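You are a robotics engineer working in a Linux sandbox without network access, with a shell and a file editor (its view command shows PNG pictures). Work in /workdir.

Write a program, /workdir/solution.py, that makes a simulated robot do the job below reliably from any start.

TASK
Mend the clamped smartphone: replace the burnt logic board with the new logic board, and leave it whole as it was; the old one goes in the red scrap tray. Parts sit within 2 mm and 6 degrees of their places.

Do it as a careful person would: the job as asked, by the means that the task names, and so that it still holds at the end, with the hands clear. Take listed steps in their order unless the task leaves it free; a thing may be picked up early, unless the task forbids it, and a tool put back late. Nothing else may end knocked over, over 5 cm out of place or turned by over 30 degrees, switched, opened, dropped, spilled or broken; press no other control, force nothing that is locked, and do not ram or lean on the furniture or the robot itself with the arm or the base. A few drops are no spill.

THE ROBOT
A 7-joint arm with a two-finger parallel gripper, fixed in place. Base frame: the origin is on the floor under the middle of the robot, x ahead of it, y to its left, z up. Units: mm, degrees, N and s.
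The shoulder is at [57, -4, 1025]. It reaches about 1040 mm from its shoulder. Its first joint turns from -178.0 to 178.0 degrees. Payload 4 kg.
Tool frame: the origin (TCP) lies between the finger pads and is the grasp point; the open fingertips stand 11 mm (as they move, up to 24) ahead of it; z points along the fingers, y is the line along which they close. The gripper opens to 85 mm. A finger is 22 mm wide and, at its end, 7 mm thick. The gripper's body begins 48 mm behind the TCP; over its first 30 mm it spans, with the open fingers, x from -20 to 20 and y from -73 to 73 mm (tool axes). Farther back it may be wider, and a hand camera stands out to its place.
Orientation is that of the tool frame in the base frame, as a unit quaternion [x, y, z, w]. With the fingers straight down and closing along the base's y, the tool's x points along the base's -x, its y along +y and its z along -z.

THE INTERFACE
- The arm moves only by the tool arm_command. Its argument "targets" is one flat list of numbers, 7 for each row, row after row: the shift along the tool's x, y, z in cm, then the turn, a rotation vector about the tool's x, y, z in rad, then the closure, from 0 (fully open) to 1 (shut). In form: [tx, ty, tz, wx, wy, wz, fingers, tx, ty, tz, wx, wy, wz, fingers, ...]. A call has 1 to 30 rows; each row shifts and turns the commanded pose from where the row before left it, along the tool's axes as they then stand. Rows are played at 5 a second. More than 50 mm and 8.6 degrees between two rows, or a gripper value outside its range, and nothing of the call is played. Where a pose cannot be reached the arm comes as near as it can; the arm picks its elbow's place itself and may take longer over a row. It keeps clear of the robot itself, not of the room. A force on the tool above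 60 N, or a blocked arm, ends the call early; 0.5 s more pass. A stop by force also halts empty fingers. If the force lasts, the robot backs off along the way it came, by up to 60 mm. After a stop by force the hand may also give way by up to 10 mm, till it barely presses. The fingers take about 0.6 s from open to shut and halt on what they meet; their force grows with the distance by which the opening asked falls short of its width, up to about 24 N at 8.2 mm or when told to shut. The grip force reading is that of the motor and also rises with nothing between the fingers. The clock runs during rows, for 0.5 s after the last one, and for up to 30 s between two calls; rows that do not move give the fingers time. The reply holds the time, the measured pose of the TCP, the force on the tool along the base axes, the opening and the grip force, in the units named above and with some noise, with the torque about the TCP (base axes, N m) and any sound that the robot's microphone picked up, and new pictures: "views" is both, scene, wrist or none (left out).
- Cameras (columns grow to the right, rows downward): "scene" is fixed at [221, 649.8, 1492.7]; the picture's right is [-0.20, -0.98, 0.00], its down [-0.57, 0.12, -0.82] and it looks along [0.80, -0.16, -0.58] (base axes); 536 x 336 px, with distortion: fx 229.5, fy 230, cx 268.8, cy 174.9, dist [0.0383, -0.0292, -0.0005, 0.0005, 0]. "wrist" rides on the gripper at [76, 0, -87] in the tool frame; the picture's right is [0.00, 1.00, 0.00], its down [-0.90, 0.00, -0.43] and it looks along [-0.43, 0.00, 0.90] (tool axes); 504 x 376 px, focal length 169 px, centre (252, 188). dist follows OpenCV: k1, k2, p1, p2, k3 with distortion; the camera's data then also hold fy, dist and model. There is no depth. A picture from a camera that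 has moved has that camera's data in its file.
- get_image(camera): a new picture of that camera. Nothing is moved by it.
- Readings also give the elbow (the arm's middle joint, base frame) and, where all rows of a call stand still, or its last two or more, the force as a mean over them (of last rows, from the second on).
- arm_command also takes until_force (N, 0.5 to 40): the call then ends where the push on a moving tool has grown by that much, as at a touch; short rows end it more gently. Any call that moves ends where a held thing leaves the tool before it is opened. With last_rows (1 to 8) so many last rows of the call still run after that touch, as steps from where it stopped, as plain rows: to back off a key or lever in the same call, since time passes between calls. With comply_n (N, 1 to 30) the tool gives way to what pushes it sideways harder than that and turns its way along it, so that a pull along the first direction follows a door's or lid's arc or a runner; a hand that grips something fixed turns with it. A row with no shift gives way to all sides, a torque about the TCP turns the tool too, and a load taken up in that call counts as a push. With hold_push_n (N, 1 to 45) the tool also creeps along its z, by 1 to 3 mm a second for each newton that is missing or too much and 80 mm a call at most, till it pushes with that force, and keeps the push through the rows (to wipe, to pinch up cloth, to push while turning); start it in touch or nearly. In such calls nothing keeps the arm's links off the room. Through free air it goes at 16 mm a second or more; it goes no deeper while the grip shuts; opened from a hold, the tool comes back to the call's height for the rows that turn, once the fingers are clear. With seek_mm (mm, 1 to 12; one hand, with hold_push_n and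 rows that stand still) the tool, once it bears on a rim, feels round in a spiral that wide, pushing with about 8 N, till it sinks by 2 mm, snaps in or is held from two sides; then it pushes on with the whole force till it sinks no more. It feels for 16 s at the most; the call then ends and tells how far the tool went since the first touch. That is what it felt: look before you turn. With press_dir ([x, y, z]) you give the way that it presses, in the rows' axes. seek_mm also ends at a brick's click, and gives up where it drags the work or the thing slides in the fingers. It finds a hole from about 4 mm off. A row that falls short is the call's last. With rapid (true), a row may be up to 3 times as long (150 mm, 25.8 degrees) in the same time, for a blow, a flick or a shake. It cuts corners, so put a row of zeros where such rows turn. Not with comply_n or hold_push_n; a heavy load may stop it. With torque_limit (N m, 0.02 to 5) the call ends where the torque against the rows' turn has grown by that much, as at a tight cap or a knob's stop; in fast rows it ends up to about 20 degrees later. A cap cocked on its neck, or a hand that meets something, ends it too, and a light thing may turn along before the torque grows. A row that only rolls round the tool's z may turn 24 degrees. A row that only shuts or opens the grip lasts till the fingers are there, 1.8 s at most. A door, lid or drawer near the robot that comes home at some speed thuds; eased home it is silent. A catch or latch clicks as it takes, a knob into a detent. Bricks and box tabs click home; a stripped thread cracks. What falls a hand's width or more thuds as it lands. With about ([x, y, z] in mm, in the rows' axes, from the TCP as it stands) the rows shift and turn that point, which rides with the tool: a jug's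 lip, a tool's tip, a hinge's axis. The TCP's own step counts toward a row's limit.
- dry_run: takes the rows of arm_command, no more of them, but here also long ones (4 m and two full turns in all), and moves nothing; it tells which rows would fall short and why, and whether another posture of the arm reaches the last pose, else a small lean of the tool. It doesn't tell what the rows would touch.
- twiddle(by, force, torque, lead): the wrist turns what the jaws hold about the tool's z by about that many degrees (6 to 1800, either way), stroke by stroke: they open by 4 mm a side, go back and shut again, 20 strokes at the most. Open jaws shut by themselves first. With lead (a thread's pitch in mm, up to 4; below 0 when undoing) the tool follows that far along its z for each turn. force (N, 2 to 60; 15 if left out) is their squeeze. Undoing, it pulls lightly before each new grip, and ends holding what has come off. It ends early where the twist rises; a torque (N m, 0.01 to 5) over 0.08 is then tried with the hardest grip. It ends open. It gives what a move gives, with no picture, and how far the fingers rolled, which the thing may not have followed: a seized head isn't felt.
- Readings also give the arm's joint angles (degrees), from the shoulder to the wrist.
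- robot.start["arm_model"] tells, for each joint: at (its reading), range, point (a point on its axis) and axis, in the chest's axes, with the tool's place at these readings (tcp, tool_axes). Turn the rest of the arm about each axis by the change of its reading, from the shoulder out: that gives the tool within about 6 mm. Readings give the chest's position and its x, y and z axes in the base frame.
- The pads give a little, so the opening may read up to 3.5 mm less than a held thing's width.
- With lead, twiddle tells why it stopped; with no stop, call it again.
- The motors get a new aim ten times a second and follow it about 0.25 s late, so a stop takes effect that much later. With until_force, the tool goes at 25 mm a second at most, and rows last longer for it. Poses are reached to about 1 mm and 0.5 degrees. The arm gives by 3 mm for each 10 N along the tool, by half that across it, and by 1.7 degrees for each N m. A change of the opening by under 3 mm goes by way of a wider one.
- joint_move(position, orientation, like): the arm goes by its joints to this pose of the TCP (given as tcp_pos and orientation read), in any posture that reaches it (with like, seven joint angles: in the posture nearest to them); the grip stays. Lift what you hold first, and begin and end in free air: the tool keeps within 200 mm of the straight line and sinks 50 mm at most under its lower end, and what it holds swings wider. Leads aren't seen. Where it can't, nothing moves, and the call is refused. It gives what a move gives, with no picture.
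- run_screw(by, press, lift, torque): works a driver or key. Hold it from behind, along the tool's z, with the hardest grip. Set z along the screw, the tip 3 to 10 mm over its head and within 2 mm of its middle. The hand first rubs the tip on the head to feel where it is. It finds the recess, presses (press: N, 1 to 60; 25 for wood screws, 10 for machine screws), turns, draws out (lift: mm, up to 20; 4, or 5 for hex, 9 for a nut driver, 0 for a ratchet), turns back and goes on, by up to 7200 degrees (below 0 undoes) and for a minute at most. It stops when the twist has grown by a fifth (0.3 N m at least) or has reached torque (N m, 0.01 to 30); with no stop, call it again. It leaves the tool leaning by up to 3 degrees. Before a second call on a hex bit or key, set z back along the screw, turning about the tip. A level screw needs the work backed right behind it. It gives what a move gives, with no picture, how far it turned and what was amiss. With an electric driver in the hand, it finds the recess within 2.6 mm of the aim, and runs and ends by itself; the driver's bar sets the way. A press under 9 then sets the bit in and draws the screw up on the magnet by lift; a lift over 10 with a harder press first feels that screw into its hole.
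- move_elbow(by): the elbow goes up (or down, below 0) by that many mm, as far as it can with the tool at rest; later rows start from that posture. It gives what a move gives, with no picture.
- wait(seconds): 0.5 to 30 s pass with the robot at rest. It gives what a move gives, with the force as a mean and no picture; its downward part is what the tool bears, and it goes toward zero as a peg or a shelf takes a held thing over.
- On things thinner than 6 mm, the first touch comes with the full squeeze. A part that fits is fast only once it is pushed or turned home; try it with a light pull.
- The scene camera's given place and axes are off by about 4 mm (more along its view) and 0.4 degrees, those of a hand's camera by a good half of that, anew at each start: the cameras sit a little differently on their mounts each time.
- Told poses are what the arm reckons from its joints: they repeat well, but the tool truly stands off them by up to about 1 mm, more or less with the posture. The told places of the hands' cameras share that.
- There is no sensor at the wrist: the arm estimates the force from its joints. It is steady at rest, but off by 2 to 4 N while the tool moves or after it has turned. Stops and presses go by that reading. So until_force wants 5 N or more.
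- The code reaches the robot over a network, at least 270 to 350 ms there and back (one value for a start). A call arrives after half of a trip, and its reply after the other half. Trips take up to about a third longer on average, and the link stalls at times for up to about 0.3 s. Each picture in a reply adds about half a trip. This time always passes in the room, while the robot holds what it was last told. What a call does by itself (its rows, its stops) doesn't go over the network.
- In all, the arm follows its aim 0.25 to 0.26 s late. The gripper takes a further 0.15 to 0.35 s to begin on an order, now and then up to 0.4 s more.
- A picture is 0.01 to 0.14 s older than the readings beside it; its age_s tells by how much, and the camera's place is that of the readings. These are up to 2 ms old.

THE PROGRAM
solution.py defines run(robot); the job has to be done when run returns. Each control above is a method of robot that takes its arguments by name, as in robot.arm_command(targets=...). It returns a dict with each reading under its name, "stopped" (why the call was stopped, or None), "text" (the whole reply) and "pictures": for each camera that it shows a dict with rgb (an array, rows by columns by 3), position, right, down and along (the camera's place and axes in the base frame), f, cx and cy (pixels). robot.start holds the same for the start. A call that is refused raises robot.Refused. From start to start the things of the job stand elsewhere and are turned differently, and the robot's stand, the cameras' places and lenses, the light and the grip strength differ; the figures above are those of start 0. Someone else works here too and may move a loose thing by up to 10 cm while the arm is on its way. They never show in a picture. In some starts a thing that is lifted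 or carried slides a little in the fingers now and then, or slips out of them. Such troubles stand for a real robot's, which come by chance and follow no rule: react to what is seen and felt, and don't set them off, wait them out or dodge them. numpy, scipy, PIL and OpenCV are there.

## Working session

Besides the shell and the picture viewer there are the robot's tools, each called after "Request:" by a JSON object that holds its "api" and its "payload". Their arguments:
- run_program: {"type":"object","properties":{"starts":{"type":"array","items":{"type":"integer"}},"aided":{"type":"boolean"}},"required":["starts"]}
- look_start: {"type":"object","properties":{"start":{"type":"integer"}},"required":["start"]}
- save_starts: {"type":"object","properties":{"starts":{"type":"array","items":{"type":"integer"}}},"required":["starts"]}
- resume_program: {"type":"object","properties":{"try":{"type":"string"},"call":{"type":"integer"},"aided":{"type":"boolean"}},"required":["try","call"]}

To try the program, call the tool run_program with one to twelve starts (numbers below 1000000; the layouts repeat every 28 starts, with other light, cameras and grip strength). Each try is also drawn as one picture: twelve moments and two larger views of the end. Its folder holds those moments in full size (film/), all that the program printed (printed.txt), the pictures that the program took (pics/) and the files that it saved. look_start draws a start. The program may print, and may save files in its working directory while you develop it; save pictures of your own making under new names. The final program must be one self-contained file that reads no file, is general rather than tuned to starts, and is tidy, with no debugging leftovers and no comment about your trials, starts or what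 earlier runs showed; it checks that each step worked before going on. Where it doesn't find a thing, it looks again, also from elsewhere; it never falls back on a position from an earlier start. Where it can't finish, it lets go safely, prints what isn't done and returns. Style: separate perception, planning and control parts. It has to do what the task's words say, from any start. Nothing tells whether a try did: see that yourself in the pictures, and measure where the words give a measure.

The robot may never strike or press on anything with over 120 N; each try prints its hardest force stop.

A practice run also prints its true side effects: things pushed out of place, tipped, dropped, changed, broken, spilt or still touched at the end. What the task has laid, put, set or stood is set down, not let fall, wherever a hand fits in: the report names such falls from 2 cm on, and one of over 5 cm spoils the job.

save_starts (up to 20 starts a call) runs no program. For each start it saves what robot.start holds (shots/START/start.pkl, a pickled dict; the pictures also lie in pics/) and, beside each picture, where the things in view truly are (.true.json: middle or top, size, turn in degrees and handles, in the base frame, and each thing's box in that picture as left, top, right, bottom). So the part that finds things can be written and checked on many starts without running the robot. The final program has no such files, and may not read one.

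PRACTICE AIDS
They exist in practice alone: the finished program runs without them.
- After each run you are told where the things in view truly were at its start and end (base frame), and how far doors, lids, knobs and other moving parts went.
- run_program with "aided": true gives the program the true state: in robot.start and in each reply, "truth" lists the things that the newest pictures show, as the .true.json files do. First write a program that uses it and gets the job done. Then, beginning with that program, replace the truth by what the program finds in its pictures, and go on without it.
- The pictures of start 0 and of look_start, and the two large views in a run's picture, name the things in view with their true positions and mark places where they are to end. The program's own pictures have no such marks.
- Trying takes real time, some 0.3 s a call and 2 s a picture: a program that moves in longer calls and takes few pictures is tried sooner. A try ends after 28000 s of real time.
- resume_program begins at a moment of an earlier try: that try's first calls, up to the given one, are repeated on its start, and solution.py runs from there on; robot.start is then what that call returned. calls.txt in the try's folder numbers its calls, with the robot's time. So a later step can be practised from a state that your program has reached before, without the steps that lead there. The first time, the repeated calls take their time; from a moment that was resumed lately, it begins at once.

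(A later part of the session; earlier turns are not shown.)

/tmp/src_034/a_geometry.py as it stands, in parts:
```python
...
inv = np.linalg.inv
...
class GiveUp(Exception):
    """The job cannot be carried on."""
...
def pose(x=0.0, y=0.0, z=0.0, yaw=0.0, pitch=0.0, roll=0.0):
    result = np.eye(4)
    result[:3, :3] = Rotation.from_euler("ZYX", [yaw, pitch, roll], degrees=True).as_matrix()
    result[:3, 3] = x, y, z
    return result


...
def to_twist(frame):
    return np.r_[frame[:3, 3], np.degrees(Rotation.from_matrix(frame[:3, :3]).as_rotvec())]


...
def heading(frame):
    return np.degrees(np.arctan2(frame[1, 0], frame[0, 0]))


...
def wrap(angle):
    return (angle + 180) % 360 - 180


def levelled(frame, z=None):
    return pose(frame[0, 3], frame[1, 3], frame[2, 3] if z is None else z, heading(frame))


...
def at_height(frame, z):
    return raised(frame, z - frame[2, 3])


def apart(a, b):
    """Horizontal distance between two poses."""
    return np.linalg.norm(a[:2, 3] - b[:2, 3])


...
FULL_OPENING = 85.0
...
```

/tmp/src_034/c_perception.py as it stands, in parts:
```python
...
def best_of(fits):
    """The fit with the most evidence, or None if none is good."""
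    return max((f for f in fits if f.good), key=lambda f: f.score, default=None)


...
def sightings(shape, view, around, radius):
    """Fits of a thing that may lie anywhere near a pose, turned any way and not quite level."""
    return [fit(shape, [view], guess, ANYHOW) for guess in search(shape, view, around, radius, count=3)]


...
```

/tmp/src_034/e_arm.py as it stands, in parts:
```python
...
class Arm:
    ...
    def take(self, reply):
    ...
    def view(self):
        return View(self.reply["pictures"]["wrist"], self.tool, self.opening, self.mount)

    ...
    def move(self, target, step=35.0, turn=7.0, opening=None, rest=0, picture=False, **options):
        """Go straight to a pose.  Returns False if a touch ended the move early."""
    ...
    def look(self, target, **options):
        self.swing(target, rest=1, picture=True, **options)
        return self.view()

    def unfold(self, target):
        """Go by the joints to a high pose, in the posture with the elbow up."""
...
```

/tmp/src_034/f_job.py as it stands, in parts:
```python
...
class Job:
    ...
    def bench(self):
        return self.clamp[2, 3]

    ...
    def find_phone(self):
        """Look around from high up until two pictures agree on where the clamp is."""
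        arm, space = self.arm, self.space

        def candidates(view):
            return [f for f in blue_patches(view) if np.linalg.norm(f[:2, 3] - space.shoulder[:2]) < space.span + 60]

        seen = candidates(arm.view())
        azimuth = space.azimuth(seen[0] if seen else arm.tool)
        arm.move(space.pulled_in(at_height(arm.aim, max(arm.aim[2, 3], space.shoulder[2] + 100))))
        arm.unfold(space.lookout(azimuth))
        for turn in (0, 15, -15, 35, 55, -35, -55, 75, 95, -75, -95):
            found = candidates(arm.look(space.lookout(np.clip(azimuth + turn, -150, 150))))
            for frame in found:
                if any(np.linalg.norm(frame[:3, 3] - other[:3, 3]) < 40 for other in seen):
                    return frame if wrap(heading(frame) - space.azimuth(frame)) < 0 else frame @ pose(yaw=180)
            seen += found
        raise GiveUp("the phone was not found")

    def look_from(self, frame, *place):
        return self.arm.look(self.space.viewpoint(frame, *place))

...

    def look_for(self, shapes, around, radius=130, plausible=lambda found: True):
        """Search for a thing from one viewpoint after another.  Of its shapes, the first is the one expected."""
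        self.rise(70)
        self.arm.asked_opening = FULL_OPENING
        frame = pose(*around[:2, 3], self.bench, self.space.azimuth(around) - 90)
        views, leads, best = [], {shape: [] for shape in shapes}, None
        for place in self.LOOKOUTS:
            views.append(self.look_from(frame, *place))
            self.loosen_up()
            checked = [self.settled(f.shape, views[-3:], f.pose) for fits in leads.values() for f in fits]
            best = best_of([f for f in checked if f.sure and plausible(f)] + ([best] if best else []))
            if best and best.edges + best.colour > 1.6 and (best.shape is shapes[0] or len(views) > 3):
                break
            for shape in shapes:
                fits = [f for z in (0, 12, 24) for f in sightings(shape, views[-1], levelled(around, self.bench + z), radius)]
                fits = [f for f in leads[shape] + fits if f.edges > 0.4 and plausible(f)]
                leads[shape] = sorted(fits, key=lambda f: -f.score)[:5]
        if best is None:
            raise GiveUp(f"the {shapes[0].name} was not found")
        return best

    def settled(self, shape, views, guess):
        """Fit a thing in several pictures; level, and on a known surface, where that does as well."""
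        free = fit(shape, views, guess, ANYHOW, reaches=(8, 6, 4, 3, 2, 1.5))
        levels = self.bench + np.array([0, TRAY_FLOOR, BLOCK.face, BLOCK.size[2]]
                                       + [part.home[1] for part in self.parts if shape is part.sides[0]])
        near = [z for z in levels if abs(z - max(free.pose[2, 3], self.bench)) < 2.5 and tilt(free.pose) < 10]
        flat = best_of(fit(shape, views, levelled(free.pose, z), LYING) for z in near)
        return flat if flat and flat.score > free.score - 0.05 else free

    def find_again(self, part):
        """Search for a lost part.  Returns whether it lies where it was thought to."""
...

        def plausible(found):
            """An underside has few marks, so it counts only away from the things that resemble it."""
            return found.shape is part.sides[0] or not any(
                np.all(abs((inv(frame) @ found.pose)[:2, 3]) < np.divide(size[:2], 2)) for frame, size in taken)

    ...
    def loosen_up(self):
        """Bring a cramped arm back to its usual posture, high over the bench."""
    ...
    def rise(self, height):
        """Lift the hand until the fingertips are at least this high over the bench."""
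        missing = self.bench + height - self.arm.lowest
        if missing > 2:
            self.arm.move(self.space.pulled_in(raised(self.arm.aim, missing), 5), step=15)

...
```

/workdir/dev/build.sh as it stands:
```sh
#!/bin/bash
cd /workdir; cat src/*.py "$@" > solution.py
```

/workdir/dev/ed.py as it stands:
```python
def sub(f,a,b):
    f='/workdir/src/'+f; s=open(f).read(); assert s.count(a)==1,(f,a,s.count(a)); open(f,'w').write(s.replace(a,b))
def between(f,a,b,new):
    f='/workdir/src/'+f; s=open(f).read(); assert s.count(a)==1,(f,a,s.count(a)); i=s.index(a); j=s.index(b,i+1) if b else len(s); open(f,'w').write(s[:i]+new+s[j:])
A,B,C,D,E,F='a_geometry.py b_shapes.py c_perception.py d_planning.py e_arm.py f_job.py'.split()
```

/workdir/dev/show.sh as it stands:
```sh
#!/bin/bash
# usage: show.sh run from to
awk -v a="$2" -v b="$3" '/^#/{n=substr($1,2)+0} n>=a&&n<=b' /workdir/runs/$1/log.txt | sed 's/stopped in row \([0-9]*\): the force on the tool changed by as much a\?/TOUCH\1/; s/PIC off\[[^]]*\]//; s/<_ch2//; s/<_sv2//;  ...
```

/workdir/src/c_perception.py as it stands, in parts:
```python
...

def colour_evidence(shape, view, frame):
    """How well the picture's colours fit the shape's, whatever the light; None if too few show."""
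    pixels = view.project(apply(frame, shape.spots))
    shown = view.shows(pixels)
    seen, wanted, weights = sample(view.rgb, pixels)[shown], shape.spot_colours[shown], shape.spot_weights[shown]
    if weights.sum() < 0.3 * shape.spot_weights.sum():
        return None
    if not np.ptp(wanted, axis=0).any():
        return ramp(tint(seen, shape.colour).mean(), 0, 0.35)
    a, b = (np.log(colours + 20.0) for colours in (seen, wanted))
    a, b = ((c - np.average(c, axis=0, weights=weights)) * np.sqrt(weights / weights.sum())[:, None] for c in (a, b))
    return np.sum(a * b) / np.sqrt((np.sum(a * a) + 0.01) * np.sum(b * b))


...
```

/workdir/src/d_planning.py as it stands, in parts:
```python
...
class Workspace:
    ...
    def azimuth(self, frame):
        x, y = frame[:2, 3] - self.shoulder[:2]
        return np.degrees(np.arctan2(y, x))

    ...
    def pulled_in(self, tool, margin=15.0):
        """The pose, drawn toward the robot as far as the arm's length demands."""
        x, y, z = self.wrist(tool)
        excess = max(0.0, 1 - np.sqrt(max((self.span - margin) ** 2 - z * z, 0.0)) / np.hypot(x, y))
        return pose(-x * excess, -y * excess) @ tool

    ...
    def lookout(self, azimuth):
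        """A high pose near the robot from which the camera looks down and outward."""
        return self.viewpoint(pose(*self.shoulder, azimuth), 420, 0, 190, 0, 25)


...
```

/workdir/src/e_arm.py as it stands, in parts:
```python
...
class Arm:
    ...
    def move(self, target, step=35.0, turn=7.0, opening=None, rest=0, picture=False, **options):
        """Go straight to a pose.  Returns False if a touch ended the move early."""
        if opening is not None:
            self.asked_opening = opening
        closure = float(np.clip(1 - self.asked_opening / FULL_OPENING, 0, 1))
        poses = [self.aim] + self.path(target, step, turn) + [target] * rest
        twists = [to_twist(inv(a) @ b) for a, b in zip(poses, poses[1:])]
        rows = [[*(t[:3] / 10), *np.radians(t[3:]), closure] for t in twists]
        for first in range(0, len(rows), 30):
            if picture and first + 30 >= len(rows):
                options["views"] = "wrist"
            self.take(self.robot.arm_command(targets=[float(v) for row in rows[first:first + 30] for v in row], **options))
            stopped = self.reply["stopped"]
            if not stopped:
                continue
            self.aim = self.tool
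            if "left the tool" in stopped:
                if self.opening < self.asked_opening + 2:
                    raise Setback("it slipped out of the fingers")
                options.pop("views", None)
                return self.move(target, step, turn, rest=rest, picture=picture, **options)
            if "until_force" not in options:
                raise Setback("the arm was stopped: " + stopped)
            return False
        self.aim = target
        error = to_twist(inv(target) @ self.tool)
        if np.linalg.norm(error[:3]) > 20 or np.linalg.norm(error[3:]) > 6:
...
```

View /tmp/m1.png

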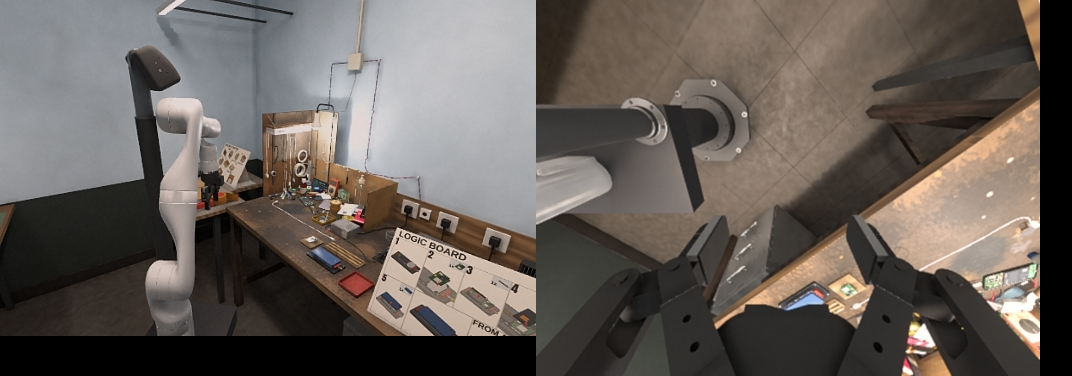

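```bash
cd /workdir && W=200 dev/show.sh 034_start35 118 134 | grep -v settled; echo; W=200 dev/show.sh 034_start33 112 122 | grep -v settled; grep -h "left the tool" runs/0[23]*/log.txt | sed 's/tip\[[^]]*\]//' | cut -c1-170 | tail -60
```

```text
#118 t257.7 home_in<reach_for tip[-198.5 -22.6] low22.8 y173 p-15.0 w56.1 F[0 0 -1] 
#119 t258.8 home_in<reach_for tip[-198.8 -22.3] low22.7 y174 p-15.0 w56.1 F[-1 2 1] 
#120 t260.9 feel_down<reach_for tip[-199.3 -22.2] low16.4 y174 p-14.9 w56.1 F[0 -1 1] 
#121 t263.0 set_opening<pick tip[-199 -22.3] low16.3 y174 p-14.9 w50.7 F[0 -2 4] 
 fit board pick<transfer n1 [-201.1 -22.2 16.1 0 0 -6.8] d[0.5 -0.2 0 0 0 -0.6] e0.94 c0.89 s0.80
#122 t265.3 pick<transfer tip[-198.8 -22.2] low24.2 y174 p-15.1 w50.7 F[-1 -1 -1] 
#123 t266.4 rise<pick tip[-199.6 -22.4] low34.2 y174 p-14.9 w50.7 F[1 -3 -1] 
#124 t267.6 carry<pick tip[-199.4 -22.2] low34.2 y174 p-15.0 w50.7 F[1 -2 -2] TRUE[-0.3 -0.3 1.3] 1 tilt0/0
 fit board follow<check_hold n1 [-201.7 -22.1 34 0 0 -6.7] d[-0.2 0 -0.1 0 0.1 0.1] e0.94 c0.88 s0.98
 in hand vs nominal [0.6 -0.2 -0.6 0.4 0 -0.7]
#125 t270.3 carry<install tip[-117.2 -14.7] low32.8 y176 p-14.8 w44.7 F[1 -2 -2] stopped in row 8: the held thing left the tool; the commande TRUE[-28.8 -6.4 -28.3] -1 tilt15/0
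#126 t274.0 carry<install tip[41.6 0.3] low32.5 y-179 p-14.8 w41.7 F[0 0 0] TRUE[-188.1 -17.2 -28.7] -6 tilt15/0
*** new logic board: it is no longer between the fingers
#127 t275.4 rise<recover tip[41 0.5] low55.5 y-179 p-14.8 w42.0 F[-1 -2 0] 
#128 t276.5 rise<look_for tip[41.2 0.5] low69.4 y-179 p-14.8 w41.7 F[0 -1 -2] 
#129 t280.7 look_from<look_for tip[34.1 -109.6] low78.2 y88 p20.0 w85.2 F[2 -2 1] J[40 33 -4 105 7 22 -6] r-0 b22 
#130 t290.9 look_from<look_for tip[3.3 1.6] low80.9 y178 p-0.1 w85.2 F[0 0 -2] J[36 61 -29 47 26 77 75] r87 b74 
#131 t299.8 look_from<look_for tip[44.7 -86.3] low91.3 y88 p0.3 w85.2 F[2 -3 1] J[36 46 -12 74 10 61 -5] r1 b61 
#132 t307.6 look_from<look_for tip[-58.3 -154.4] low134.1 y88 p25.0 w85.2 F[2 -2 -1] J[55 22 -2 114 20 21 -31] r-10 b20 
#133 t315.4 look_from<look_for tip[70.7 -186.5] low138.2 y88 p20.1 w85.2 F[0 -2 0] J[24 20 -16 114 9 26 -2] r5 b26 
#134 t324.7 look_from<look_for tip[93 -2.8] low81.1 y178 p0.0 w85.2 F[0 0 -1] J[27 62 -33 46 30 78 82] r95 b75 
*** stopped: the logic board was not found
*** not done: fit the new logic board; fit the ribbon connector; fit the board guard; fit the back shell

#112 t234.2 carry<install tip[43.2 1.5] low33.1 y-178 p-14.9 w50.8 F[1 1 2] TRUE[0.4 0.6 0.5] -0 tilt0/0
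 fit board follow<check_hold n1 [40.3 1.3 33.4 0 -0.1 1.3] d[0.1 0.1 0 0 -0.1 0 ] e0.92 c0.94 s0.98
 in hand vs nominal [-0.4 -0.2 -0.1 -0.2 -0.2 -0.3]
#113 t235.9 install<transfer tip[43.3 1.7] low25.8 y-178 p-14.9 w50.8 F[1 0 2] TRUE[0.3 0.4 0.8] -0 tilt0/0
 fit board follow<check_hold n1 [40.3 1.5 26.1 0 -0.1 1.2] d[0 0 0 0 -0.1 0 ] e0.87 c0.94 s0.98
 in hand vs nominal [-0.4 -0.2 -0.1 -0.2 -0.2 -0.3]
#114 t237.1 home_in<install tip[43.4 1.8] low26.0 y-178 p-14.9 w50.8 F[1 0 2] 
#115 t238.2 home_in<install tip[43.4 1.8] low25.9 y-178 p-14.9 w50.8 F[0 0 2] 
#116 t239.2 home_in<install tip[43.4 0.8] low26.1 y-178 p-14.9 w50.8 F[1 0 2] 
#117 t241.8 feel_down<push_home tip[42.1 1.4] low24.0 y-179 p-14.8 w40.4 F[-1 0 4] TOUCH8 
#118 t243.5 feel_down<push_home tip[42.3 1.4] low23.9 y-179 p-14.8 w40.4 F[-2 0 8] 
#119 t245.0 ease<push_home tip[42.3 1.4] low24.0 y-179 p-14.8 w40.4 F[-1 0 4] TRUE[1.7 0.7 -2 ] -0 tilt11/0
*** new logic board: it is no longer between the fingers
#120 t247.2 rise<recover tip[43.2 0.7] low52.6 y-178 p-14.8 w42.0 F[0 1 -1] 
#121 t248.4 rise<look_for tip[43 0.4] low69.6 y-178 p-14.8 w42.0 F[0 0 -2] 
#122 t252.8 look_from<look_for tip[25.9 -101.2] low79.6 y82 p14.9 w85.2 F[0 -2 -4] J[32 27 -7 116 8 22 -8] r-0 b22 
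#61 t130.4 feel_down<lower_onto  low16.5 y180 p-0.3 w0.0 F[ 0  0 -2] stopped in row 10: the held thing left the tool; the command 
#105 t214.1 carry<install  low33.4 y179 p-15.3 w42.1 F[ 2  0 -1] stopped in row 8: the held thing left the tool; the commande  PIC off[-0.8 -1.  -0.2] TRUE[520.0, 476.0, 
#74 t154.7 carry<park  low36.2 y179 p-11.8 w8.1 F[ 2  2 -1] stopped in row 13: the held thing left the tool; the command  PIC off[-1.  -0.3 -0.3] TRUE[-19.8   6.7 -35.7] 
#642 t1096.1 carry<park  low34.7 y-180 p-17.4 w8.1 F[0 1 0] stopped in row 8: the held thing left the tool; the commande  PIC off[-0.8 -0.  -0.2] TRUE[-39.7  28.3 -13.2] 
#78 t153.6 carry<park  low36.0 y-180 p-11.9 w8.0 F[-1  0 -2] stopped in row 9: the held thing left the tool; the commande  PIC off[-0.3  0.8 -0.6] TRUE[ 49.2  20.1 -12.5]
#87 t175.0 set_opening<pick  low19.5 y-180 p-15.1 w50.8 F[-1  0  1] stopped in row 1: the held thing left the tool; the commande  PIC off[ 0.4 -1.2 -0. ]
#129 t251.6 carry<install  low32.2 y179 p14.9 w42.1 F[-1  2 -1] stopped in row 18: the held thing left the tool; the command  PIC off[ 0.6 -1.2  0. ] TRUE[-38.4   1.   -9
#141 t278.9 carry<install  low33.4 y180 p-14.7 w42.4 F[-1  1  1] stopped in row 4: the held thing left the tool; the commande  PIC off[ 0.3 -0.9 -0.1] TRUE[ -0.2   0.4 -1
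#192 t374.5 set_opening<pick  low21.3 y-179 p8.6 w42.9 F[-1 -1  1] stopped in row 4: the held thing left the tool; the commande  PIC off[ 0.5 -1.2 -0.2]
#286 t641.9 swing<carry  low31.6 y180 p-5.9 w32.5 F[-2 -2  0] stopped in row 8: the held thing left the tool; the commande  PIC off[-0.5  0.1 -0.1] TRUE[  1.8  11.3 -32.8
#306 t703.3 swing<carry  low33.3 y-164 p-6.0 w42.5 F[-1 -1  2] stopped in row 7: the held thing left the tool; the commande  PIC off[-0.8  0.3 -0.2] TRUE[ 17.3  -7.3 -26.
#199 t355.6 swing<carry  low34.0 y-180 p0.1 w48.9 F[0 1 1] stopped in row 10: the held thing left the tool; the command  PIC off[ 1.2 -1.3 -0.1] TRUE[ -5.7   3.5 -19.3] -
#236 t430.3 swing<carry  low34.6 y180 p0.0 w49.7 F[0 0 0] stopped in row 15: the held thing left the tool; the command  PIC off[ 1.3 -1.2 -0.6] TRUE[-10.1  -3.7 -12.1] -1
#50 t116.4 swing<carry  low33.6 y-180 p-6.4 w41.9 F[ 0 -1  1] stopped in row 8: the held thing left the tool; the commande  PIC off[-0.9  0.2  0.2] TRUE[ -5.5   4.1 -20.9
#97 t198.9 feel_down<lower_onto  low16.9 y-180 p-15.1 w41.6 F[3 1 2] stopped in row 8: the held thing left the tool; the commande 
#174 t331.0 feel_down<push_home  low28.4 y-180 p-5.7 w42.0 F[0 0 0] stopped in row 1: the held thing left the tool; the commande 
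#185 t359.2 set_opening<pick  low25.8 y89 p8.3 w27.6 F[ 2 -1  2] stopped in row 3: the held thing left the tool; the commande  J[45 64 -8 42 10 65 -7] r-3 b65 PIC off[-1.
#27 t82.5 carry<park  low33.6 y180 p0.3 w49.2 F[ 0  0 -1] stopped in row 15: the held thing left the tool; the command  PIC off[-0.5 -1.  -0.3] TRUE[  9.9   2.7 -33.5] -5
#146 t281.7 pick<transfer  low8.8 y-180 p-12.0 w8.0 F[ 0  1 -1] stopped in row 6: the held thing left the tool; the commande 
#211 t400.6 carry<install  low32.6 y180 p-0.2 w47.2 F[0 0 1] stopped in row 15: the held thing left the tool; the command  PIC off[ 0.9 -1.2 -0.2] TRUE[-13.5  -2.9  -7.9]
#52 t126.2 feel_down<lower_onto  low4.0 y179 p-6.4 w40.0 F[-2  0  1] stopped in row 12: the held thing left the tool; the command 
#70 t156.1 carry<park  low33.0 y-180 p-12.3 w8.1 F[-1  0  0] stopped in row 8: the held thing left the tool; the commande  PIC off[-0.5 -0.   0.2] TRUE[51.9 19.8 -9.8] -2
#125 t270.3 carry<install  low32.8 y176 p-14.8 w44.7 F[ 1 -2 -2] stopped in row 8: the held thing left the tool; the commande  PIC off[-0.7  0.  -0.2] TRUE[-28.8  -6.4 -2
```

```bash
cd /workdir && cat > /tmp/e.py <<'E'
exec(open('/workdir/dev/ed.py').read())
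sub(E,'''            if picture and first + 30 >= len(rows):
                options["views"] = "wrist"
''','''            if picture and first + 30 >= len(rows):
                options["views"] = "wrist"
            narrowest = self.asked_opening + 2 if opening else max(self.asked_opening + 2, self.opening - 2)
''')
sub(E,'''                if self.opening < self.asked_opening + 2:
''','''                self.take(self.robot.wait(seconds=0.5))
                if self.opening < narrowest:
''')
between(F,'''        seen = candidates(arm.view())''','''    def look_from''','''        def nearest(ways):
            hint = space.azimuth(seen[0] if seen else arm.tool)
            return min(ways, key=lambda way: abs(way - hint))

        seen, ways = candidates(arm.view()), list(range(-90, 91, 15))
        with suppress(Setback):
            arm.move(space.pulled_in(at_height(arm.aim, max(arm.aim[2, 3], space.shoulder[2] + 100))))
        arm.unfold(space.lookout(nearest(ways)))
        while ways:
            way, found = nearest(ways), []
            ways.remove(way)
            with suppress(Setback):
                found = candidates(arm.look(space.lookout(way)))
            for frame in found:
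                if any(np.linalg.norm(frame[:3, 3] - other[:3, 3]) < 40 for other in seen):
                    return frame if wrap(heading(frame) - space.azimuth(frame)) < 0 else frame @ pose(yaw=180)
            seen = found + seen
        raise GiveUp("the phone was not found")

''')
between(F,'''    def look_for(self''','''    def settled''','''    def look_for(self, shapes, around, radius=130, plausible=lambda found: True):
        """Search for a thing: near its last known place, then all along the bench."""
        for centre in [around] + [self.clamp @ pose(x, -10) for x in (-90, 90, -230)]:
            found = self.look_around(shapes, centre, radius, plausible)
            if found:
                return found
        raise GiveUp(f"the {shapes[0].name} was not found")

    def look_around(self, shapes, centre, radius, plausible):
        """Search one area from one viewpoint after another.  Of a thing's shapes, the first is the one expected."""
        self.rise(70)
        self.arm.asked_opening = FULL_OPENING
        frame = pose(*centre[:2, 3], self.bench, self.space.azimuth(centre) - 90)
        views, leads, best = [], {shape: [] for shape in shapes}, None
        for place in self.LOOKOUTS:
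            try:
                views.append(self.look_from(frame, *place))
            except Setback:
                continue
            finally:
                self.loosen_up()
            checked = [self.settled(f.shape, views[-3:], f.pose) for fits in leads.values() for f in fits]
            best = best_of([f for f in checked if f.sure and plausible(f)] + ([best] if best else []))
            if best and best.edges + best.colour > 1.6 and (best.shape is shapes[0] or len(views) > 3):
                break
            for shape in shapes:
                fits = [f for z in (0, 12, 24) for f in sightings(shape, views[-1], levelled(centre, self.bench + z), radius)]
                leads[shape] = distinct(f for f in leads[shape] + fits if f.edges > 0.4 and plausible(f))[:5]
        return best

''')
sub(C,'''def colour_evidence(''','''def distinct(fits):
    """The fits by their evidence, without those that repeat a better one."""
    kept = []
    for f in sorted(fits, key=lambda f: -f.score):
        if all(np.abs(to_twist(inv(other.pose) @ f.pose)).max() > 4 for other in kept):
            kept.append(f)
    return kept


def colour_evidence(''')
sub(F,'''
        def plausible(found):
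            """An underside has few marks, so it counts only away from the things that resemble it."""
            return found''','''        twins = [p.place for p in self.parts if p is not part and p.sides[-1] is part.sides[-1]]

        def plausible(found):
            """One board is not taken for the other; an underside, with its few marks, counts only in the open."""
            if any(apart(found.pose, twin) < 15 for twin in twins):
                return False
            return found''')
E
python3 /tmp/e.py && dev/build.sh dev/log.py && python3 -c "import solution"; rm -f log.txt
```

```text
(no output)
```

Request:
{"api": "run_program", "payload": {"starts": [35,36,37,38,39,40,41,42,43,44,45,46], "aided": true}}

```text
start 35: the program ran to its end; ended at 519 s after 258 calls; force stops 0; side effects: none; picture: runs/035_start35/film.png
truly, at the start (base frame, mm): new logic board middle [357.0, 601.0, 779.0], turned -51.0 degrees; back shell middle [516.0, 474.0, 784.0], turned -45.0 degrees; red scrap tray top [627.0, 342.0, 764.0], turned -45.0 degrees; small block rest middle [357.0, 601.0, 768.0], turned -51.0 degrees; red scrap tray middle [627.0, 342.0, 769.0], turned -45.0 degrees; ribbed rest middle [599.0, 528.0, 768.0], turned -45.0 degrees
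truly, at the end (base frame, mm): back shell middle [516.0, 474.0, 784.0], turned -45.0 degrees; burnt logic board middle [615.0, 349.0, 767.0], turned -45.0 degrees; red scrap tray top [627.0, 342.0, 764.0], turned -45.0 degrees; ribbed rest middle [599.0, 528.0, 768.0], turned -45.0 degrees; red scrap tray middle [627.0, 342.0, 769.0], turned -45.0 degrees; data cable USB plug middle [555.0, 653.0, 764.0], turned -45.0 degrees; soldering iron cord middle [629.0, 632.0, 765.0]; small block rest middle [357.0, 601.0, 768.0], turned -51.0 degrees; soldering iron middle [796.0, 563.0, 785.0], turned 45.0 degrees; soldering station middle [617.0, 742.0, 783.0], turned -45.0 degrees; sim tray middle [542.0, 749.0, 761.0], turned -124.0 degrees; iron rest middle [788.0, 555.0, 776.0], turned -45.0 degrees; parts tray middle [519.0, 848.0, 770.0], turned -132.0 degrees; soldering tile middle [891.0, 453.0, 761.0], turned -45.0 degrees; data cable middle [358.0, 844.0, 762.0]; glass dish middle [848.0, 707.0, 776.0], turned -45.0 degrees
truly, parts that move: soldering station dial turns from 0 (shut) to 140 (open) degrees: 0 at the start, 0 to 0 on the way, 0 at the end
done: take the back shell off
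done: take the board guard off
done: take the ribbon connector off
done: put the burnt logic board in the scrap tray
done: fit the new logic board
done: fit the ribbon connector
board guard: it slipped out of the fingers
board guard: it slipped out of the fingers
done: fit the board guard
done: fit the back shell

start 36: the program ran to its end; ended at 393 s after 207 calls; force stops 0; side effects: none; picture: runs/035_start36/film.png
truly, at the start (base frame, mm): new logic board middle [419.0, 643.0, 779.0], turned -46.0 degrees; back shell middle [481.0, 509.0, 784.0], turned -45.0 degrees; red scrap tray top [592.0, 377.0, 764.0], turned -45.0 degrees
truly, at the end (base frame, mm): back shell middle [481.0, 509.0, 784.0], turned -45.0 degrees; burnt logic board middle [580.0, 383.0, 767.0], turned -46.0 degrees; red scrap tray top [592.0, 377.0, 764.0], turned -45.0 degrees; ribbed rest middle [563.0, 564.0, 768.0], turned -45.0 degrees; small block rest middle [419.0, 643.0, 768.0], turned -46.0 degrees; red scrap tray middle [592.0, 377.0, 769.0], turned -45.0 degrees; data cable USB plug middle [520.0, 688.0, 764.0], turned -45.0 degrees; soldering iron cord middle [593.0, 667.0, 765.0]; soldering iron middle [761.0, 599.0, 785.0], turned 45.0 degrees; soldering station middle [581.0, 778.0, 783.0], turned -45.0 degrees; sim tray middle [507.0, 784.0, 761.0], turned -124.0 degrees; iron rest middle [753.0, 591.0, 776.0], turned -45.0 degrees; stencil pouch middle [536.0, 834.0, 761.0], turned -134.0 degrees; blue repair board middle [829.0, 509.0, 765.0], turned -36.0 degrees; parts tray middle [484.0, 883.0, 770.0], turned -132.0 degrees; soldering tile middle [855.0, 488.0, 761.0], turned -45.0 degrees
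truly, parts that move: soldering station dial turns from 0 (shut) to 140 (open) degrees: 0 at the start, 0 to 0 on the way, 0 at the end
back shell: it slipped out of the fingers
done: take the back shell off
done: take the board guard off
done: take the ribbon connector off
done: put the burnt logic board in the scrap tray
done: fit the new logic board
done: fit the ribbon connector
done: fit the board guard
done: fit the back shell

start 37: the program ran to its end; ended at 383 s after 202 calls; force stops 0; side effects: none; picture: runs/035_start37/film.png
truly, at the start (base frame, mm): new logic board middle [384.0, 633.0, 779.0], turned -31.0 degrees; back shell middle [445.0, 474.0, 784.0], turned -45.0 degrees; red scrap tray top [556.0, 342.0, 764.0], turned -45.0 degrees; red scrap tray middle [556.0, 342.0, 769.0], turned -45.0 degrees
truly, at the end (base frame, mm): back shell middle [445.0, 474.0, 784.0], turned -45.0 degrees; burnt logic board middle [545.0, 347.0, 767.0], turned -46.0 degrees; red scrap tray top [556.0, 342.0, 764.0], turned -45.0 degrees; ribbed rest middle [528.0, 528.0, 768.0], turned -45.0 degrees; small block rest middle [384.0, 633.0, 768.0], turned -31.0 degrees; red scrap tray middle [556.0, 342.0, 769.0], turned -45.0 degrees; data cable USB plug middle [484.0, 653.0, 764.0], turned -45.0 degrees; soldering iron cord middle [558.0, 632.0, 765.0]; soldering iron middle [725.0, 563.0, 785.0], turned 45.0 degrees; soldering station middle [546.0, 742.0, 783.0], turned -45.0 degrees; sim tray middle [472.0, 749.0, 761.0], turned -124.0 degrees; iron rest middle [717.0, 555.0, 776.0], turned -45.0 degrees; soldering tile middle [820.0, 453.0, 761.0], turned -45.0 degrees; data cable middle [288.0, 844.0, 762.0];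 glass dish middle [778.0, 707.0, 776.0], turned -45.0 degrees
truly, parts that move: soldering station dial turns from 0 (shut) to 140 (open) degrees: 0 at the start, 0 to 0 on the way, 0 at the end
done: take the back shell off
done: take the board guard off
done: take the ribbon connector off
done: put the burnt logic board in the scrap tray
done: fit the new logic board
done: fit the ribbon connector
done: fit the board guard
done: fit the back shell

start 38: the program ran to its end; ended at 367 s after 197 calls; force stops 0; side effects: none; picture: runs/035_start38/film.png
truly, at the start (base frame, mm): new logic board middle [384.0, 551.0, 779.0], turned -50.0 degrees; back shell middle [481.0, 368.0, 784.0], turned -45.0 degrees; red scrap tray top [592.0, 236.0, 764.0], turned -45.0 degrees; red scrap tray middle [592.0, 236.0, 769.0], turned -45.0 degrees; ribbed rest middle [563.0, 422.0, 768.0], turned -45.0 degrees; small block rest middle [384.0, 551.0, 768.0], turned -50.0 degrees; data cable USB plug middle [520.0, 547.0, 764.0], turned -45.0 degrees
truly, at the end (base frame, mm): back shell middle [481.0, 368.0, 784.0], turned -45.0 degrees; burnt logic board middle [580.0, 242.0, 767.0], turned -46.0 degrees; red scrap tray top [592.0, 235.0, 764.0], turned -45.0 degrees; ribbed rest middle [563.0, 422.0, 768.0], turned -45.0 degrees; red scrap tray middle [592.0, 235.0, 769.0], turned -45.0 degrees; data cable USB plug middle [520.0, 547.0, 764.0], turned -45.0 degrees; soldering iron cord middle [593.0, 526.0, 765.0]; small block rest middle [384.0, 551.0, 768.0], turned -50.0 degrees; soldering iron middle [761.0, 457.0, 785.0], turned 45.0 degrees; soldering station middle [581.0, 636.0, 783.0], turned -45.0 degrees; sim tray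 middle [507.0, 643.0, 761.0], turned -124.0 degrees; iron rest middle [753.0, 449.0, 776.0], turned -45.0 degrees; soldering station dial middle [542.0, 672.0, 780.0], turned to 0.0 degrees (shut 0.0, open 140.0); stencil pouch middle [537.0, 693.0, 761.0], turned -134.0 degrees; blue repair board middle [829.0, 367.0, 765.0], turned -36.0 degrees; parts tray middle [484.0, 742.0, 770.0], turned -132.0 degrees
truly, parts that move: soldering station dial turns from 0 (shut) to 140 (open) degrees: 0 at the start, 0 to 0 on the way, 0 at the end
done: take the back shell off
done: take the board guard off
done: take the ribbon connector off
done: put the burnt logic board in the scrap tray
done: fit the new logic board
done: fit the ribbon connector
done: fit the board guard
done: fit the back shell

start 39: the program ran to its end; ended at 595 s after 275 calls; force stops 0; side effects: none; picture: runs/035_start39/film.png
truly, at the start (base frame, mm): new logic board middle [387.0, 560.0, 779.0], turned -17.0 degrees; back shell middle [516.0, 474.0, 784.0], turned -45.0 degrees; red scrap tray top [627.0, 342.0, 764.0], turned -45.0 degrees; small block rest middle [387.0, 560.0, 768.0], turned -17.0 degrees
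truly, at the end (base frame, mm): back shell middle [516.0, 474.0, 784.0], turned -45.0 degrees; burnt logic board middle [616.0, 347.0, 767.0], turned -45.0 degrees; red scrap tray top [627.0, 342.0, 764.0], turned -45.0 degrees; ribbed rest middle [599.0, 528.0, 768.0], turned -45.0 degrees; small block rest middle [387.0, 560.0, 768.0], turned -17.0 degrees; red scrap tray middle [627.0, 342.0, 769.0], turned -45.0 degrees; data cable USB plug middle [555.0, 653.0, 764.0], turned -45.0 degrees; soldering iron cord middle [629.0, 632.0, 765.0]; soldering iron middle [796.0, 563.0, 785.0], turned 45.0 degrees; soldering station middle [617.0, 742.0, 783.0], turned -45.0 degrees; sim tray middle [542.0, 749.0, 761.0], turned -124.0 degrees; iron rest middle [788.0, 555.0, 776.0], turned -45.0 degrees; soldering station dial middle [577.0, 778.0, 780.0], turned to 0.0 degrees (shut 0.0, open 140.0); stencil pouch middle [572.0, 799.0, 761.0], turned -134.0 degrees; soldering tile middle [891.0, 453.0, 761.0], turned -45.0 degrees; data cable middle [358.0, 844.0, 762.0]
truly, parts that move: hot plate dial turns from 0 (shut) to 140 (open) degrees: 0 at the start, 0 to 0 on the way, 0 at the end; soldering station dial turns from 0 (shut) to 140 (open) degrees: 0 at the start, 0 to 0 on the way, 0 at the end
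done: take the back shell off
done: take the board guard off
ribbon connector: it slipped out of the fingers
ribbon connector: the fingers closed to 7.2 mm
done: take the ribbon connector off
done: put the burnt logic board in the scrap tray
done: fit the new logic board
done: fit the ribbon connector
done: fit the board guard
done: fit the back shell

start 40: the program ran to its end; ended at 481 s after 255 calls; force stops 0; side effects: none; picture: runs/035_start40/film.png
truly, at the start (base frame, mm): new logic board middle [392.0, 615.0, 779.0], turned -50.0 degrees; back shell middle [516.0, 474.0, 784.0], turned -45.0 degrees; red scrap tray top [627.0, 342.0, 764.0], turned -45.0 degrees
truly, at the end (base frame, mm): back shell middle [516.0, 474.0, 784.0], turned -45.0 degrees; burnt logic board middle [615.0, 345.0, 767.0], turned -45.0 degrees; red scrap tray top [627.0, 342.0, 764.0], turned -45.0 degrees; ribbed rest middle [599.0, 528.0, 768.0], turned -45.0 degrees; red scrap tray middle [627.0, 342.0, 769.0], turned -45.0 degrees; data cable USB plug middle [555.0, 653.0, 764.0], turned -45.0 degrees; small block rest middle [392.0, 615.0, 768.0], turned -50.0 degrees; soldering iron cord middle [629.0, 632.0, 765.0]; soldering iron middle [796.0, 563.0, 785.0], turned 45.0 degrees; soldering station middle [617.0, 742.0, 783.0], turned -45.0 degrees; sim tray middle [542.0, 749.0, 761.0], turned -124.0 degrees; iron rest middle [788.0, 555.0, 776.0], turned -45.0 degrees; stencil pouch middle [572.0, 799.0, 761.0], turned -134.0 degrees; gasket card middle [514.0, 815.0, 769.0], turned -132.0 degrees; connector strip middle [490.0, 814.0, 766.0], turned -42.0 degrees; connector strip middle [501.0, 828.0, 766.0], turned -42.0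 degrees
truly, parts that move: soldering station dial turns from 0 (shut) to 140 (open) degrees: 0 at the start, 0 to 0 on the way, 0 at the end
done: take the back shell off
done: take the board guard off
done: take the ribbon connector off
done: put the burnt logic board in the scrap tray
new logic board: it slipped out of the fingers
done: fit the new logic board
done: fit the ribbon connector
done: fit the board guard
done: fit the back shell

start 41: the program ran to its end; ended at 367 s after 197 calls; force stops 0; side effects: none; picture: runs/035_start41/film.png
truly, at the start (base frame, mm): new logic board middle [386.0, 481.0, 779.0], turned -56.0 degrees; back shell middle [516.0, 332.0, 784.0], turned -45.0 degrees; red scrap tray top [627.0, 200.0, 764.0], turned -45.0 degrees; small block rest middle [386.0, 481.0, 768.0], turned -56.0 degrees
truly, at the end (base frame, mm): back shell middle [516.0, 332.0, 784.0], turned -45.0 degrees; burnt logic board middle [617.0, 206.0, 767.0], turned -45.0 degrees; red scrap tray top [627.0, 200.0, 764.0], turned -45.0 degrees; ribbed rest middle [599.0, 387.0, 768.0], turned -45.0 degrees; red scrap tray middle [627.0, 200.0, 769.0], turned -45.0 degrees; data cable USB plug middle [556.0, 512.0, 764.0], turned -49.0 degrees; soldering iron cord middle [629.0, 490.0, 765.0]; small block rest middle [386.0, 481.0, 768.0], turned -56.0 degrees; soldering iron middle [796.0, 421.0, 785.0], turned 45.0 degrees; soldering station middle [617.0, 601.0, 783.0], turned -45.0 degrees; sim tray middle [543.0, 607.0, 761.0], turned -124.0 degrees; iron rest middle [788.0, 414.0, 776.0], turned -45.0 degrees; soldering station dial middle [578.0, 637.0, 780.0], turned to 0.0 degrees (shut 0.0, open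 140.0); stencil pouch middle [572.0, 657.0, 761.0], turned -134.0 degrees; gasket card middle [514.0, 674.0, 769.0], turned -132.0 degrees; connector strip middle [490.0, 673.0, 766.0], turned -42.0 degrees
truly, parts that move: soldering station dial turns from 0 (shut) to 140 (open) degrees: 0 at the start, 0 to 0 on the way, 0 at the end
done: take the back shell off
done: take the board guard off
done: take the ribbon connector off
done: put the burnt logic board in the scrap tray
done: fit the new logic board
done: fit the ribbon connector
done: fit the board guard
done: fit the back shell

start 42: the program ran to its end; ended at 431 s after 223 calls; force stops 0; side effects: none; picture: runs/035_start42/film.png
truly, at the start (base frame, mm): new logic board middle [383.0, 694.0, 779.0], turned -37.0 degrees; back shell middle [481.0, 509.0, 784.0], turned -45.0 degrees; red scrap tray top [592.0, 377.0, 764.0], turned -45.0 degrees; board change leaflet middle [823.0, 201.0, 893.0], turned -47.0 degrees
truly, at the end (base frame, mm): back shell middle [481.0, 509.0, 784.0], turned -45.0 degrees; burnt logic board middle [581.0, 384.0, 767.0], turned -45.0 degrees; red scrap tray top [592.0, 377.0, 764.0], turned -45.0 degrees; ribbed rest middle [563.0, 564.0, 768.0], turned -45.0 degrees; red scrap tray middle [592.0, 377.0, 769.0], turned -45.0 degrees; data cable USB plug middle [520.0, 688.0, 764.0], turned -45.0 degrees; soldering iron cord middle [593.0, 667.0, 765.0]; small block rest middle [383.0, 694.0, 768.0], turned -37.0 degrees; soldering iron middle [761.0, 599.0, 785.0], turned 45.0 degrees; soldering station middle [581.0, 778.0, 783.0], turned -45.0 degrees; sim tray middle [507.0, 784.0, 761.0], turned -124.0 degrees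; iron rest middle [753.0, 591.0, 776.0], turned -45.0 degrees; soldering station dial middle [542.0, 814.0, 780.0], turned to 0.0 degrees (shut 0.0, open 140.0); stencil pouch middle [536.0, 834.0, 761.0], turned -134.0 degrees; gasket card middle [478.0, 851.0, 769.0], turned -132.0 degrees; connector strip middle [454.0, 850.0, 766.0], turned -42.0 degrees
truly, parts that move: soldering station dial turns from 0 (shut) to 140 (open) degrees: 0 at the start, 0 to 0 on the way, 0 at the end
done: take the back shell off
done: take the board guard off
done: take the ribbon connector off
done: put the burnt logic board in the scrap tray
done: fit the new logic board
done: fit the ribbon connector
done: fit the board guard
done: fit the back shell

start 43: the program ran to its end; ended at 488 s after 257 calls; force stops 0; side effects: none; picture: runs/035_start43/film.png
truly, at the start (base frame, mm): new logic board middle [435.0, 646.0, 779.0], turned -14.0 degrees; back shell middle [516.0, 474.0, 784.0], turned -45.0 degrees; red scrap tray top [627.0, 342.0, 764.0], turned -45.0 degrees; red scrap tray middle [627.0, 342.0, 769.0], turned -45.0 degrees
truly, at the end (base frame, mm): back shell middle [516.0, 474.0, 784.0], turned -45.0 degrees; burnt logic board middle [615.0, 347.0, 767.0], turned -46.0 degrees; red scrap tray top [627.0, 342.0, 764.0], turned -45.0 degrees; ribbed rest middle [599.0, 528.0, 768.0], turned -45.0 degrees; red scrap tray middle [627.0, 342.0, 769.0], turned -45.0 degrees; data cable USB plug middle [555.0, 653.0, 764.0], turned -45.0 degrees; small block rest middle [435.0, 646.0, 768.0], turned -14.0 degrees; soldering iron cord middle [629.0, 632.0, 765.0]; soldering iron middle [796.0, 563.0, 785.0], turned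 45.0 degrees; soldering station middle [617.0, 742.0, 783.0], turned -45.0 degrees; sim tray middle [542.0, 749.0, 761.0], turned -124.0 degrees; iron rest middle [788.0, 555.0, 776.0], turned -45.0 degrees; soldering station dial middle [577.0, 778.0, 780.0], turned to 0.0 degrees (shut 0.0, open 140.0); stencil pouch middle [572.0, 799.0, 761.0], turned -134.0 degrees; gasket card middle [514.0, 815.0, 769.0], turned -132.0 degrees; connector strip middle [490.0, 814.0, 766.0], turned -42.0 degrees
truly, parts that move: soldering station dial turns from 0 (shut) to 140 (open) degrees: 0 at the start, 0 to 0 on the way, 0 at the end
done: take the back shell off
done: take the board guard off
done: take the ribbon connector off
done: put the burnt logic board in the scrap tray
done: fit the new logic board
done: fit the ribbon connector
done: fit the board guard
done: fit the back shell

start 44: the program ran to its end; ended at 381 s after 199 calls; force stops 0; side effects: none; picture: runs/035_start44/film.png
truly, at the start (base frame, mm): new logic board middle [425.0, 527.0, 779.0], turned -23.0 degrees; back shell middle [481.0, 368.0, 784.0], turned -45.0 degrees; red scrap tray top [592.0, 235.0, 764.0], turned -45.0 degrees; small block rest middle [425.0, 527.0, 768.0], turned -23.0 degrees; ribbed rest middle [564.0, 422.0, 768.0], turned -45.0 degrees; data cable USB plug middle [520.0, 546.0, 764.0], turned -45.0 degrees; soldering iron cord middle [594.0, 525.0, 765.0]; sim tray middle [507.0, 643.0, 761.0], turned -124.0 degrees; red scrap tray middle [592.0, 235.0, 769.0], turned -45.0 degrees; connector strip middle [454.0, 708.0, 766.0], turned -42.0 degrees; data cable middle [323.0, 738.0, 762.0]; soldering station middle [582.0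, 636.0, 783.0], turned -45.0 degrees; soldering station dial middle [542.0, 672.0, 780.0], turned to 0.0 degrees (shut 0.0, open 140.0); gasket card middle [479.0, 709.0, 769.0], turned -132.0 degrees; connector strip middle [466.0, 722.0, 766.0], turned -42.0 degrees; stencil pouch middle [537.0, 692.0, 761.0], turned -134.0 degrees
truly, at the end (base frame, mm): back shell middle [481.0, 368.0, 784.0], turned -45.0 degrees; burnt logic board middle [580.0, 241.0, 767.0], turned -45.0 degrees; red scrap tray top [592.0, 235.0, 764.0], turned -45.0 degrees; ribbed rest middle [564.0, 422.0, 768.0], turned -45.0 degrees; small block rest middle [425.0, 527.0, 768.0], turned -23.0 degrees; red scrap tray middle [592.0, 235.0, 769.0], turned -45.0 degrees; data cable USB plug middle [520.0, 546.0, 764.0], turned -45.0 degrees; soldering iron cord middle [594.0, 525.0, 765.0]; soldering iron middle [761.0, 457.0, 785.0], turned 45.0 degrees; soldering station middle [582.0, 636.0, 783.0], turned -45.0 degrees; sim tray middle [507.0, 643.0, 761.0], turned -124.0 degrees; iron rest middle [753.0, 449.0, 776.0], turned -45.0 degrees; soldering station dial middle [542.0, 672.0, 780.0], turned to 0.0 degrees (shut 0.0, open 140.0); stencil pouch middle [537.0, 692.0, 761.0], turned -134.0 degrees; gasket card middle [479.0, 709.0, 769.0], turned -132.0 degrees; connector strip middle [454.0, 708.0, 766.0], turned -42.0 degrees
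truly, parts that move: soldering station dial turns from 0 (shut) to 140 (open) degrees: 0 at the start, 0 to 0 on the way, 0 at the end
done: take the back shell off
done: take the board guard off
done: take the ribbon connector off
done: put the burnt logic board in the scrap tray
done: fit the new logic board
done: fit the ribbon connector
done: fit the board guard
done: fit the back shell

start 45: the program ran to its end; ended at 412 s after 223 calls; force stops 0; side effects: none; picture: runs/035_start45/film.png
truly, at the start (base frame, mm): new logic board middle [279.0, 643.0, 779.0], turned -57.0 degrees; back shell middle [410.0, 509.0, 784.0], turned -45.0 degrees; red scrap tray top [521.0, 377.0, 764.0], turned -45.0 degrees; red scrap tray middle [521.0, 377.0, 769.0], turned -45.0 degrees; ribbed rest middle [493.0, 564.0, 768.0], turned -45.0 degrees; small block rest middle [279.0, 643.0, 768.0], turned -57.0 degrees; data cable USB plug middle [449.0, 688.0, 764.0], turned -45.0 degrees; soldering iron cord middle [523.0, 667.0, 765.0]
truly, at the end (base frame, mm): back shell middle [410.0, 509.0, 784.0], turned -45.0 degrees; burnt logic board middle [509.0, 383.0, 767.0], turned -47.0 degrees; red scrap tray top [521.0, 377.0, 764.0], turned -45.0 degrees; ribbed rest middle [493.0, 564.0, 768.0], turned -45.0 degrees; red scrap tray middle [521.0, 377.0, 769.0], turned -45.0 degrees; data cable USB plug middle [449.0, 688.0, 764.0], turned -45.0 degrees; small block rest middle [279.0, 643.0, 768.0], turned -57.0 degrees; soldering iron cord middle [523.0, 667.0, 765.0]; soldering iron middle [690.0, 598.0, 785.0], turned 45.0 degrees; soldering station middle [510.0, 778.0, 783.0], turned -45.0 degrees; sim tray middle [436.0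, 784.0, 761.0], turned -124.0 degrees; iron rest middle [682.0, 591.0, 776.0], turned -45.0 degrees; soldering station dial middle [471.0, 814.0, 780.0], turned to 0.0 degrees (shut 0.0, open 140.0); stencil pouch middle [466.0, 834.0, 761.0], turned -134.0 degrees; blue repair board middle [759.0, 509.0, 765.0], turned -36.0 degrees; soldering tile middle [785.0, 488.0, 761.0], turned -45.0 degrees
truly, parts that move: soldering station dial turns from 0 (shut) to 140 (open) degrees: 0 at the start, 0 to 0 on the way, 0 at the end
done: take the back shell off
done: take the board guard off
done: take the ribbon connector off
done: put the burnt logic board in the scrap tray
done: fit the new logic board
done: fit the ribbon connector
done: fit the board guard
done: fit the back shell

start 46: the program ran to its end; ended at 404 s after 218 calls; force stops 0; side effects: none; picture: runs/035_start46/film.png
truly, at the start (base frame, mm): new logic board middle [346.0, 555.0, 779.0], turned -25.0 degrees; back shell middle [481.0, 438.0, 784.0], turned -45.0 degrees; red scrap tray top [592.0, 306.0, 764.0], turned -45.0 degrees; red scrap tray middle [592.0, 306.0, 769.0], turned -45.0 degrees; ribbed rest middle [564.0, 493.0, 768.0], turned -45.0 degrees; small block rest middle [346.0, 555.0, 768.0], turned -25.0 degrees
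truly, at the end (base frame, mm): back shell middle [481.0, 438.0, 784.0], turned -45.0 degrees; burnt logic board middle [583.0, 313.0, 767.0], turned -45.0 degrees; red scrap tray top [592.0, 306.0, 764.0], turned -45.0 degrees; ribbed rest middle [564.0, 493.0, 768.0], turned -45.0 degrees; red scrap tray middle [592.0, 306.0, 769.0], turned -45.0 degrees; small block rest middle [346.0, 555.0, 768.0], turned -25.0 degrees; data cable USB plug middle [520.0, 617.0, 764.0], turned -45.0 degrees; soldering iron cord middle [594.0, 596.0, 765.0]; soldering iron middle [761.0, 527.0, 785.0], turned 45.0 degrees; soldering station middle [582.0, 707.0, 783.0], turned -45.0 degrees; sim tray middle [507.0, 713.0, 761.0], turned -124.0 degrees; iron rest middle [753.0, 520.0, 776.0], turned -45.0 degrees; stencil pouch middle [537.0, 763.0, 761.0], turned -134.0 degrees; blue repair board middle [829.0, 438.0, 765.0], turned -36.0 degrees; parts tray middle [484.0, 812.0, 770.0], turned -132.0 degrees; soldering tile middle [856.0, 417.0, 761.0], turned -45.0 degrees
truly, parts that move: soldering station dial turns from 0 (shut) to 140 (open) degrees: 0 at the start, 0 to 0 on the way, 0 at the end
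done: take the back shell off
done: take the board guard off
done: take the ribbon connector off
burnt logic board: it slipped out of the fingers
burnt logic board: the fingers closed to 55.9 mm
done: put the burnt logic board in the scrap tray
done: fit the new logic board
done: fit the ribbon connector
done: fit the board guard
done: fit the back shell
```

```bash
cd /workdir && cp -r src /tmp/src_035 && python3 dev/sum.py 035
```

```text
035_start35 t518.6 shell @-42,-87 | guard #47:H[-0.8,0.1,-1.7,0.1,2.7,0.2] @-289,-33 | conne @124,-96 | tray #90:H[2.4,-0.1,-0.3,-0.0,-0.5,-0.3] @160,-18 | board | conne | guard #166!board guard: SLIP #183!board guard: SLIP @-290,-34 | shell 
035_start36 t393.0 shell #32!back shell: SLIP | guard @-56,-88 | conne #74:H[1.0,0.3,-3.2,0.1,-4.7,0.3] @65,-72 | tray #96:H[0.2,0.2,-0.3,0.8,-2.4,0.3] @162,-19 | board | conne | guard | shell 
035_start37 t382.9 shell @-179,-36 | guard @-60,-87 | conne @62,-72 | tray @164,-19 | boardx2 | conne | guard | shell 
035_start38 t367.1 shell @-179,-39 | guard @-58,-87 | conne @62,-71 | tray #86:H[1.3,-0.0,-2.1,-0.1,3.7,0.5] @163,-19 | board #110:H[1.2,-0.1,-0.0,-0.1,3.1,0.4] | conne | guard | shell 
035_start39 t594.5 shell @-274,-78 | guard @-8,-83 | conne #74!ribbon connector: SLIP #93!ribbon connector: the fingers closed to 7.2 mm @36,-69 | tray @163,-19 | board | conne | guard | shell 
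035_start40 t480.6 shell @-54,-87 | guard @-277,-25 | conne @-135,-62 | tray @163,-22 | boardx2 #118!new logic board: SLIP | conne | guard | shellx4 
035_start41 t367.1 shell @-155,117 | guard @-56,-88 | conne @66,-71 | tray @164,-18 | board | conne | guard | shell 
035_start42 t430.9 shell @-182,-42 | guard @-25,-86 | conne @94,-72 | tray @163,-18 | board @-85,-79 | conne | guard | shell 
035_start43 t488.0 shell @-180,-49 | guard @-58,-88 | conne @66,-72 | tray @163,-20 | boardx2 @-274,36 | conne | guard @-63,-94 | shell 
035_start44 t380.8 shell @-180,-36 | guard @-58,-86 | conne @62,-72 | tray @163,-19 | board | conne | guard | shell 
035_start45 t411.6 shell @-69,-87 | guard @-245,-87 | conne @101,-72 | tray @162,-19 | boardx3 | conne | guard | shell 
035_start46 t404.2 shell @-49,-87 | guard @-248,-87 | conne @120,-92 | tray #88!burnt logic board: SLIP #99!burnt logic board: the fingers closed to 55.9 mm @158,-16 | board | conne | guard | shell 
```

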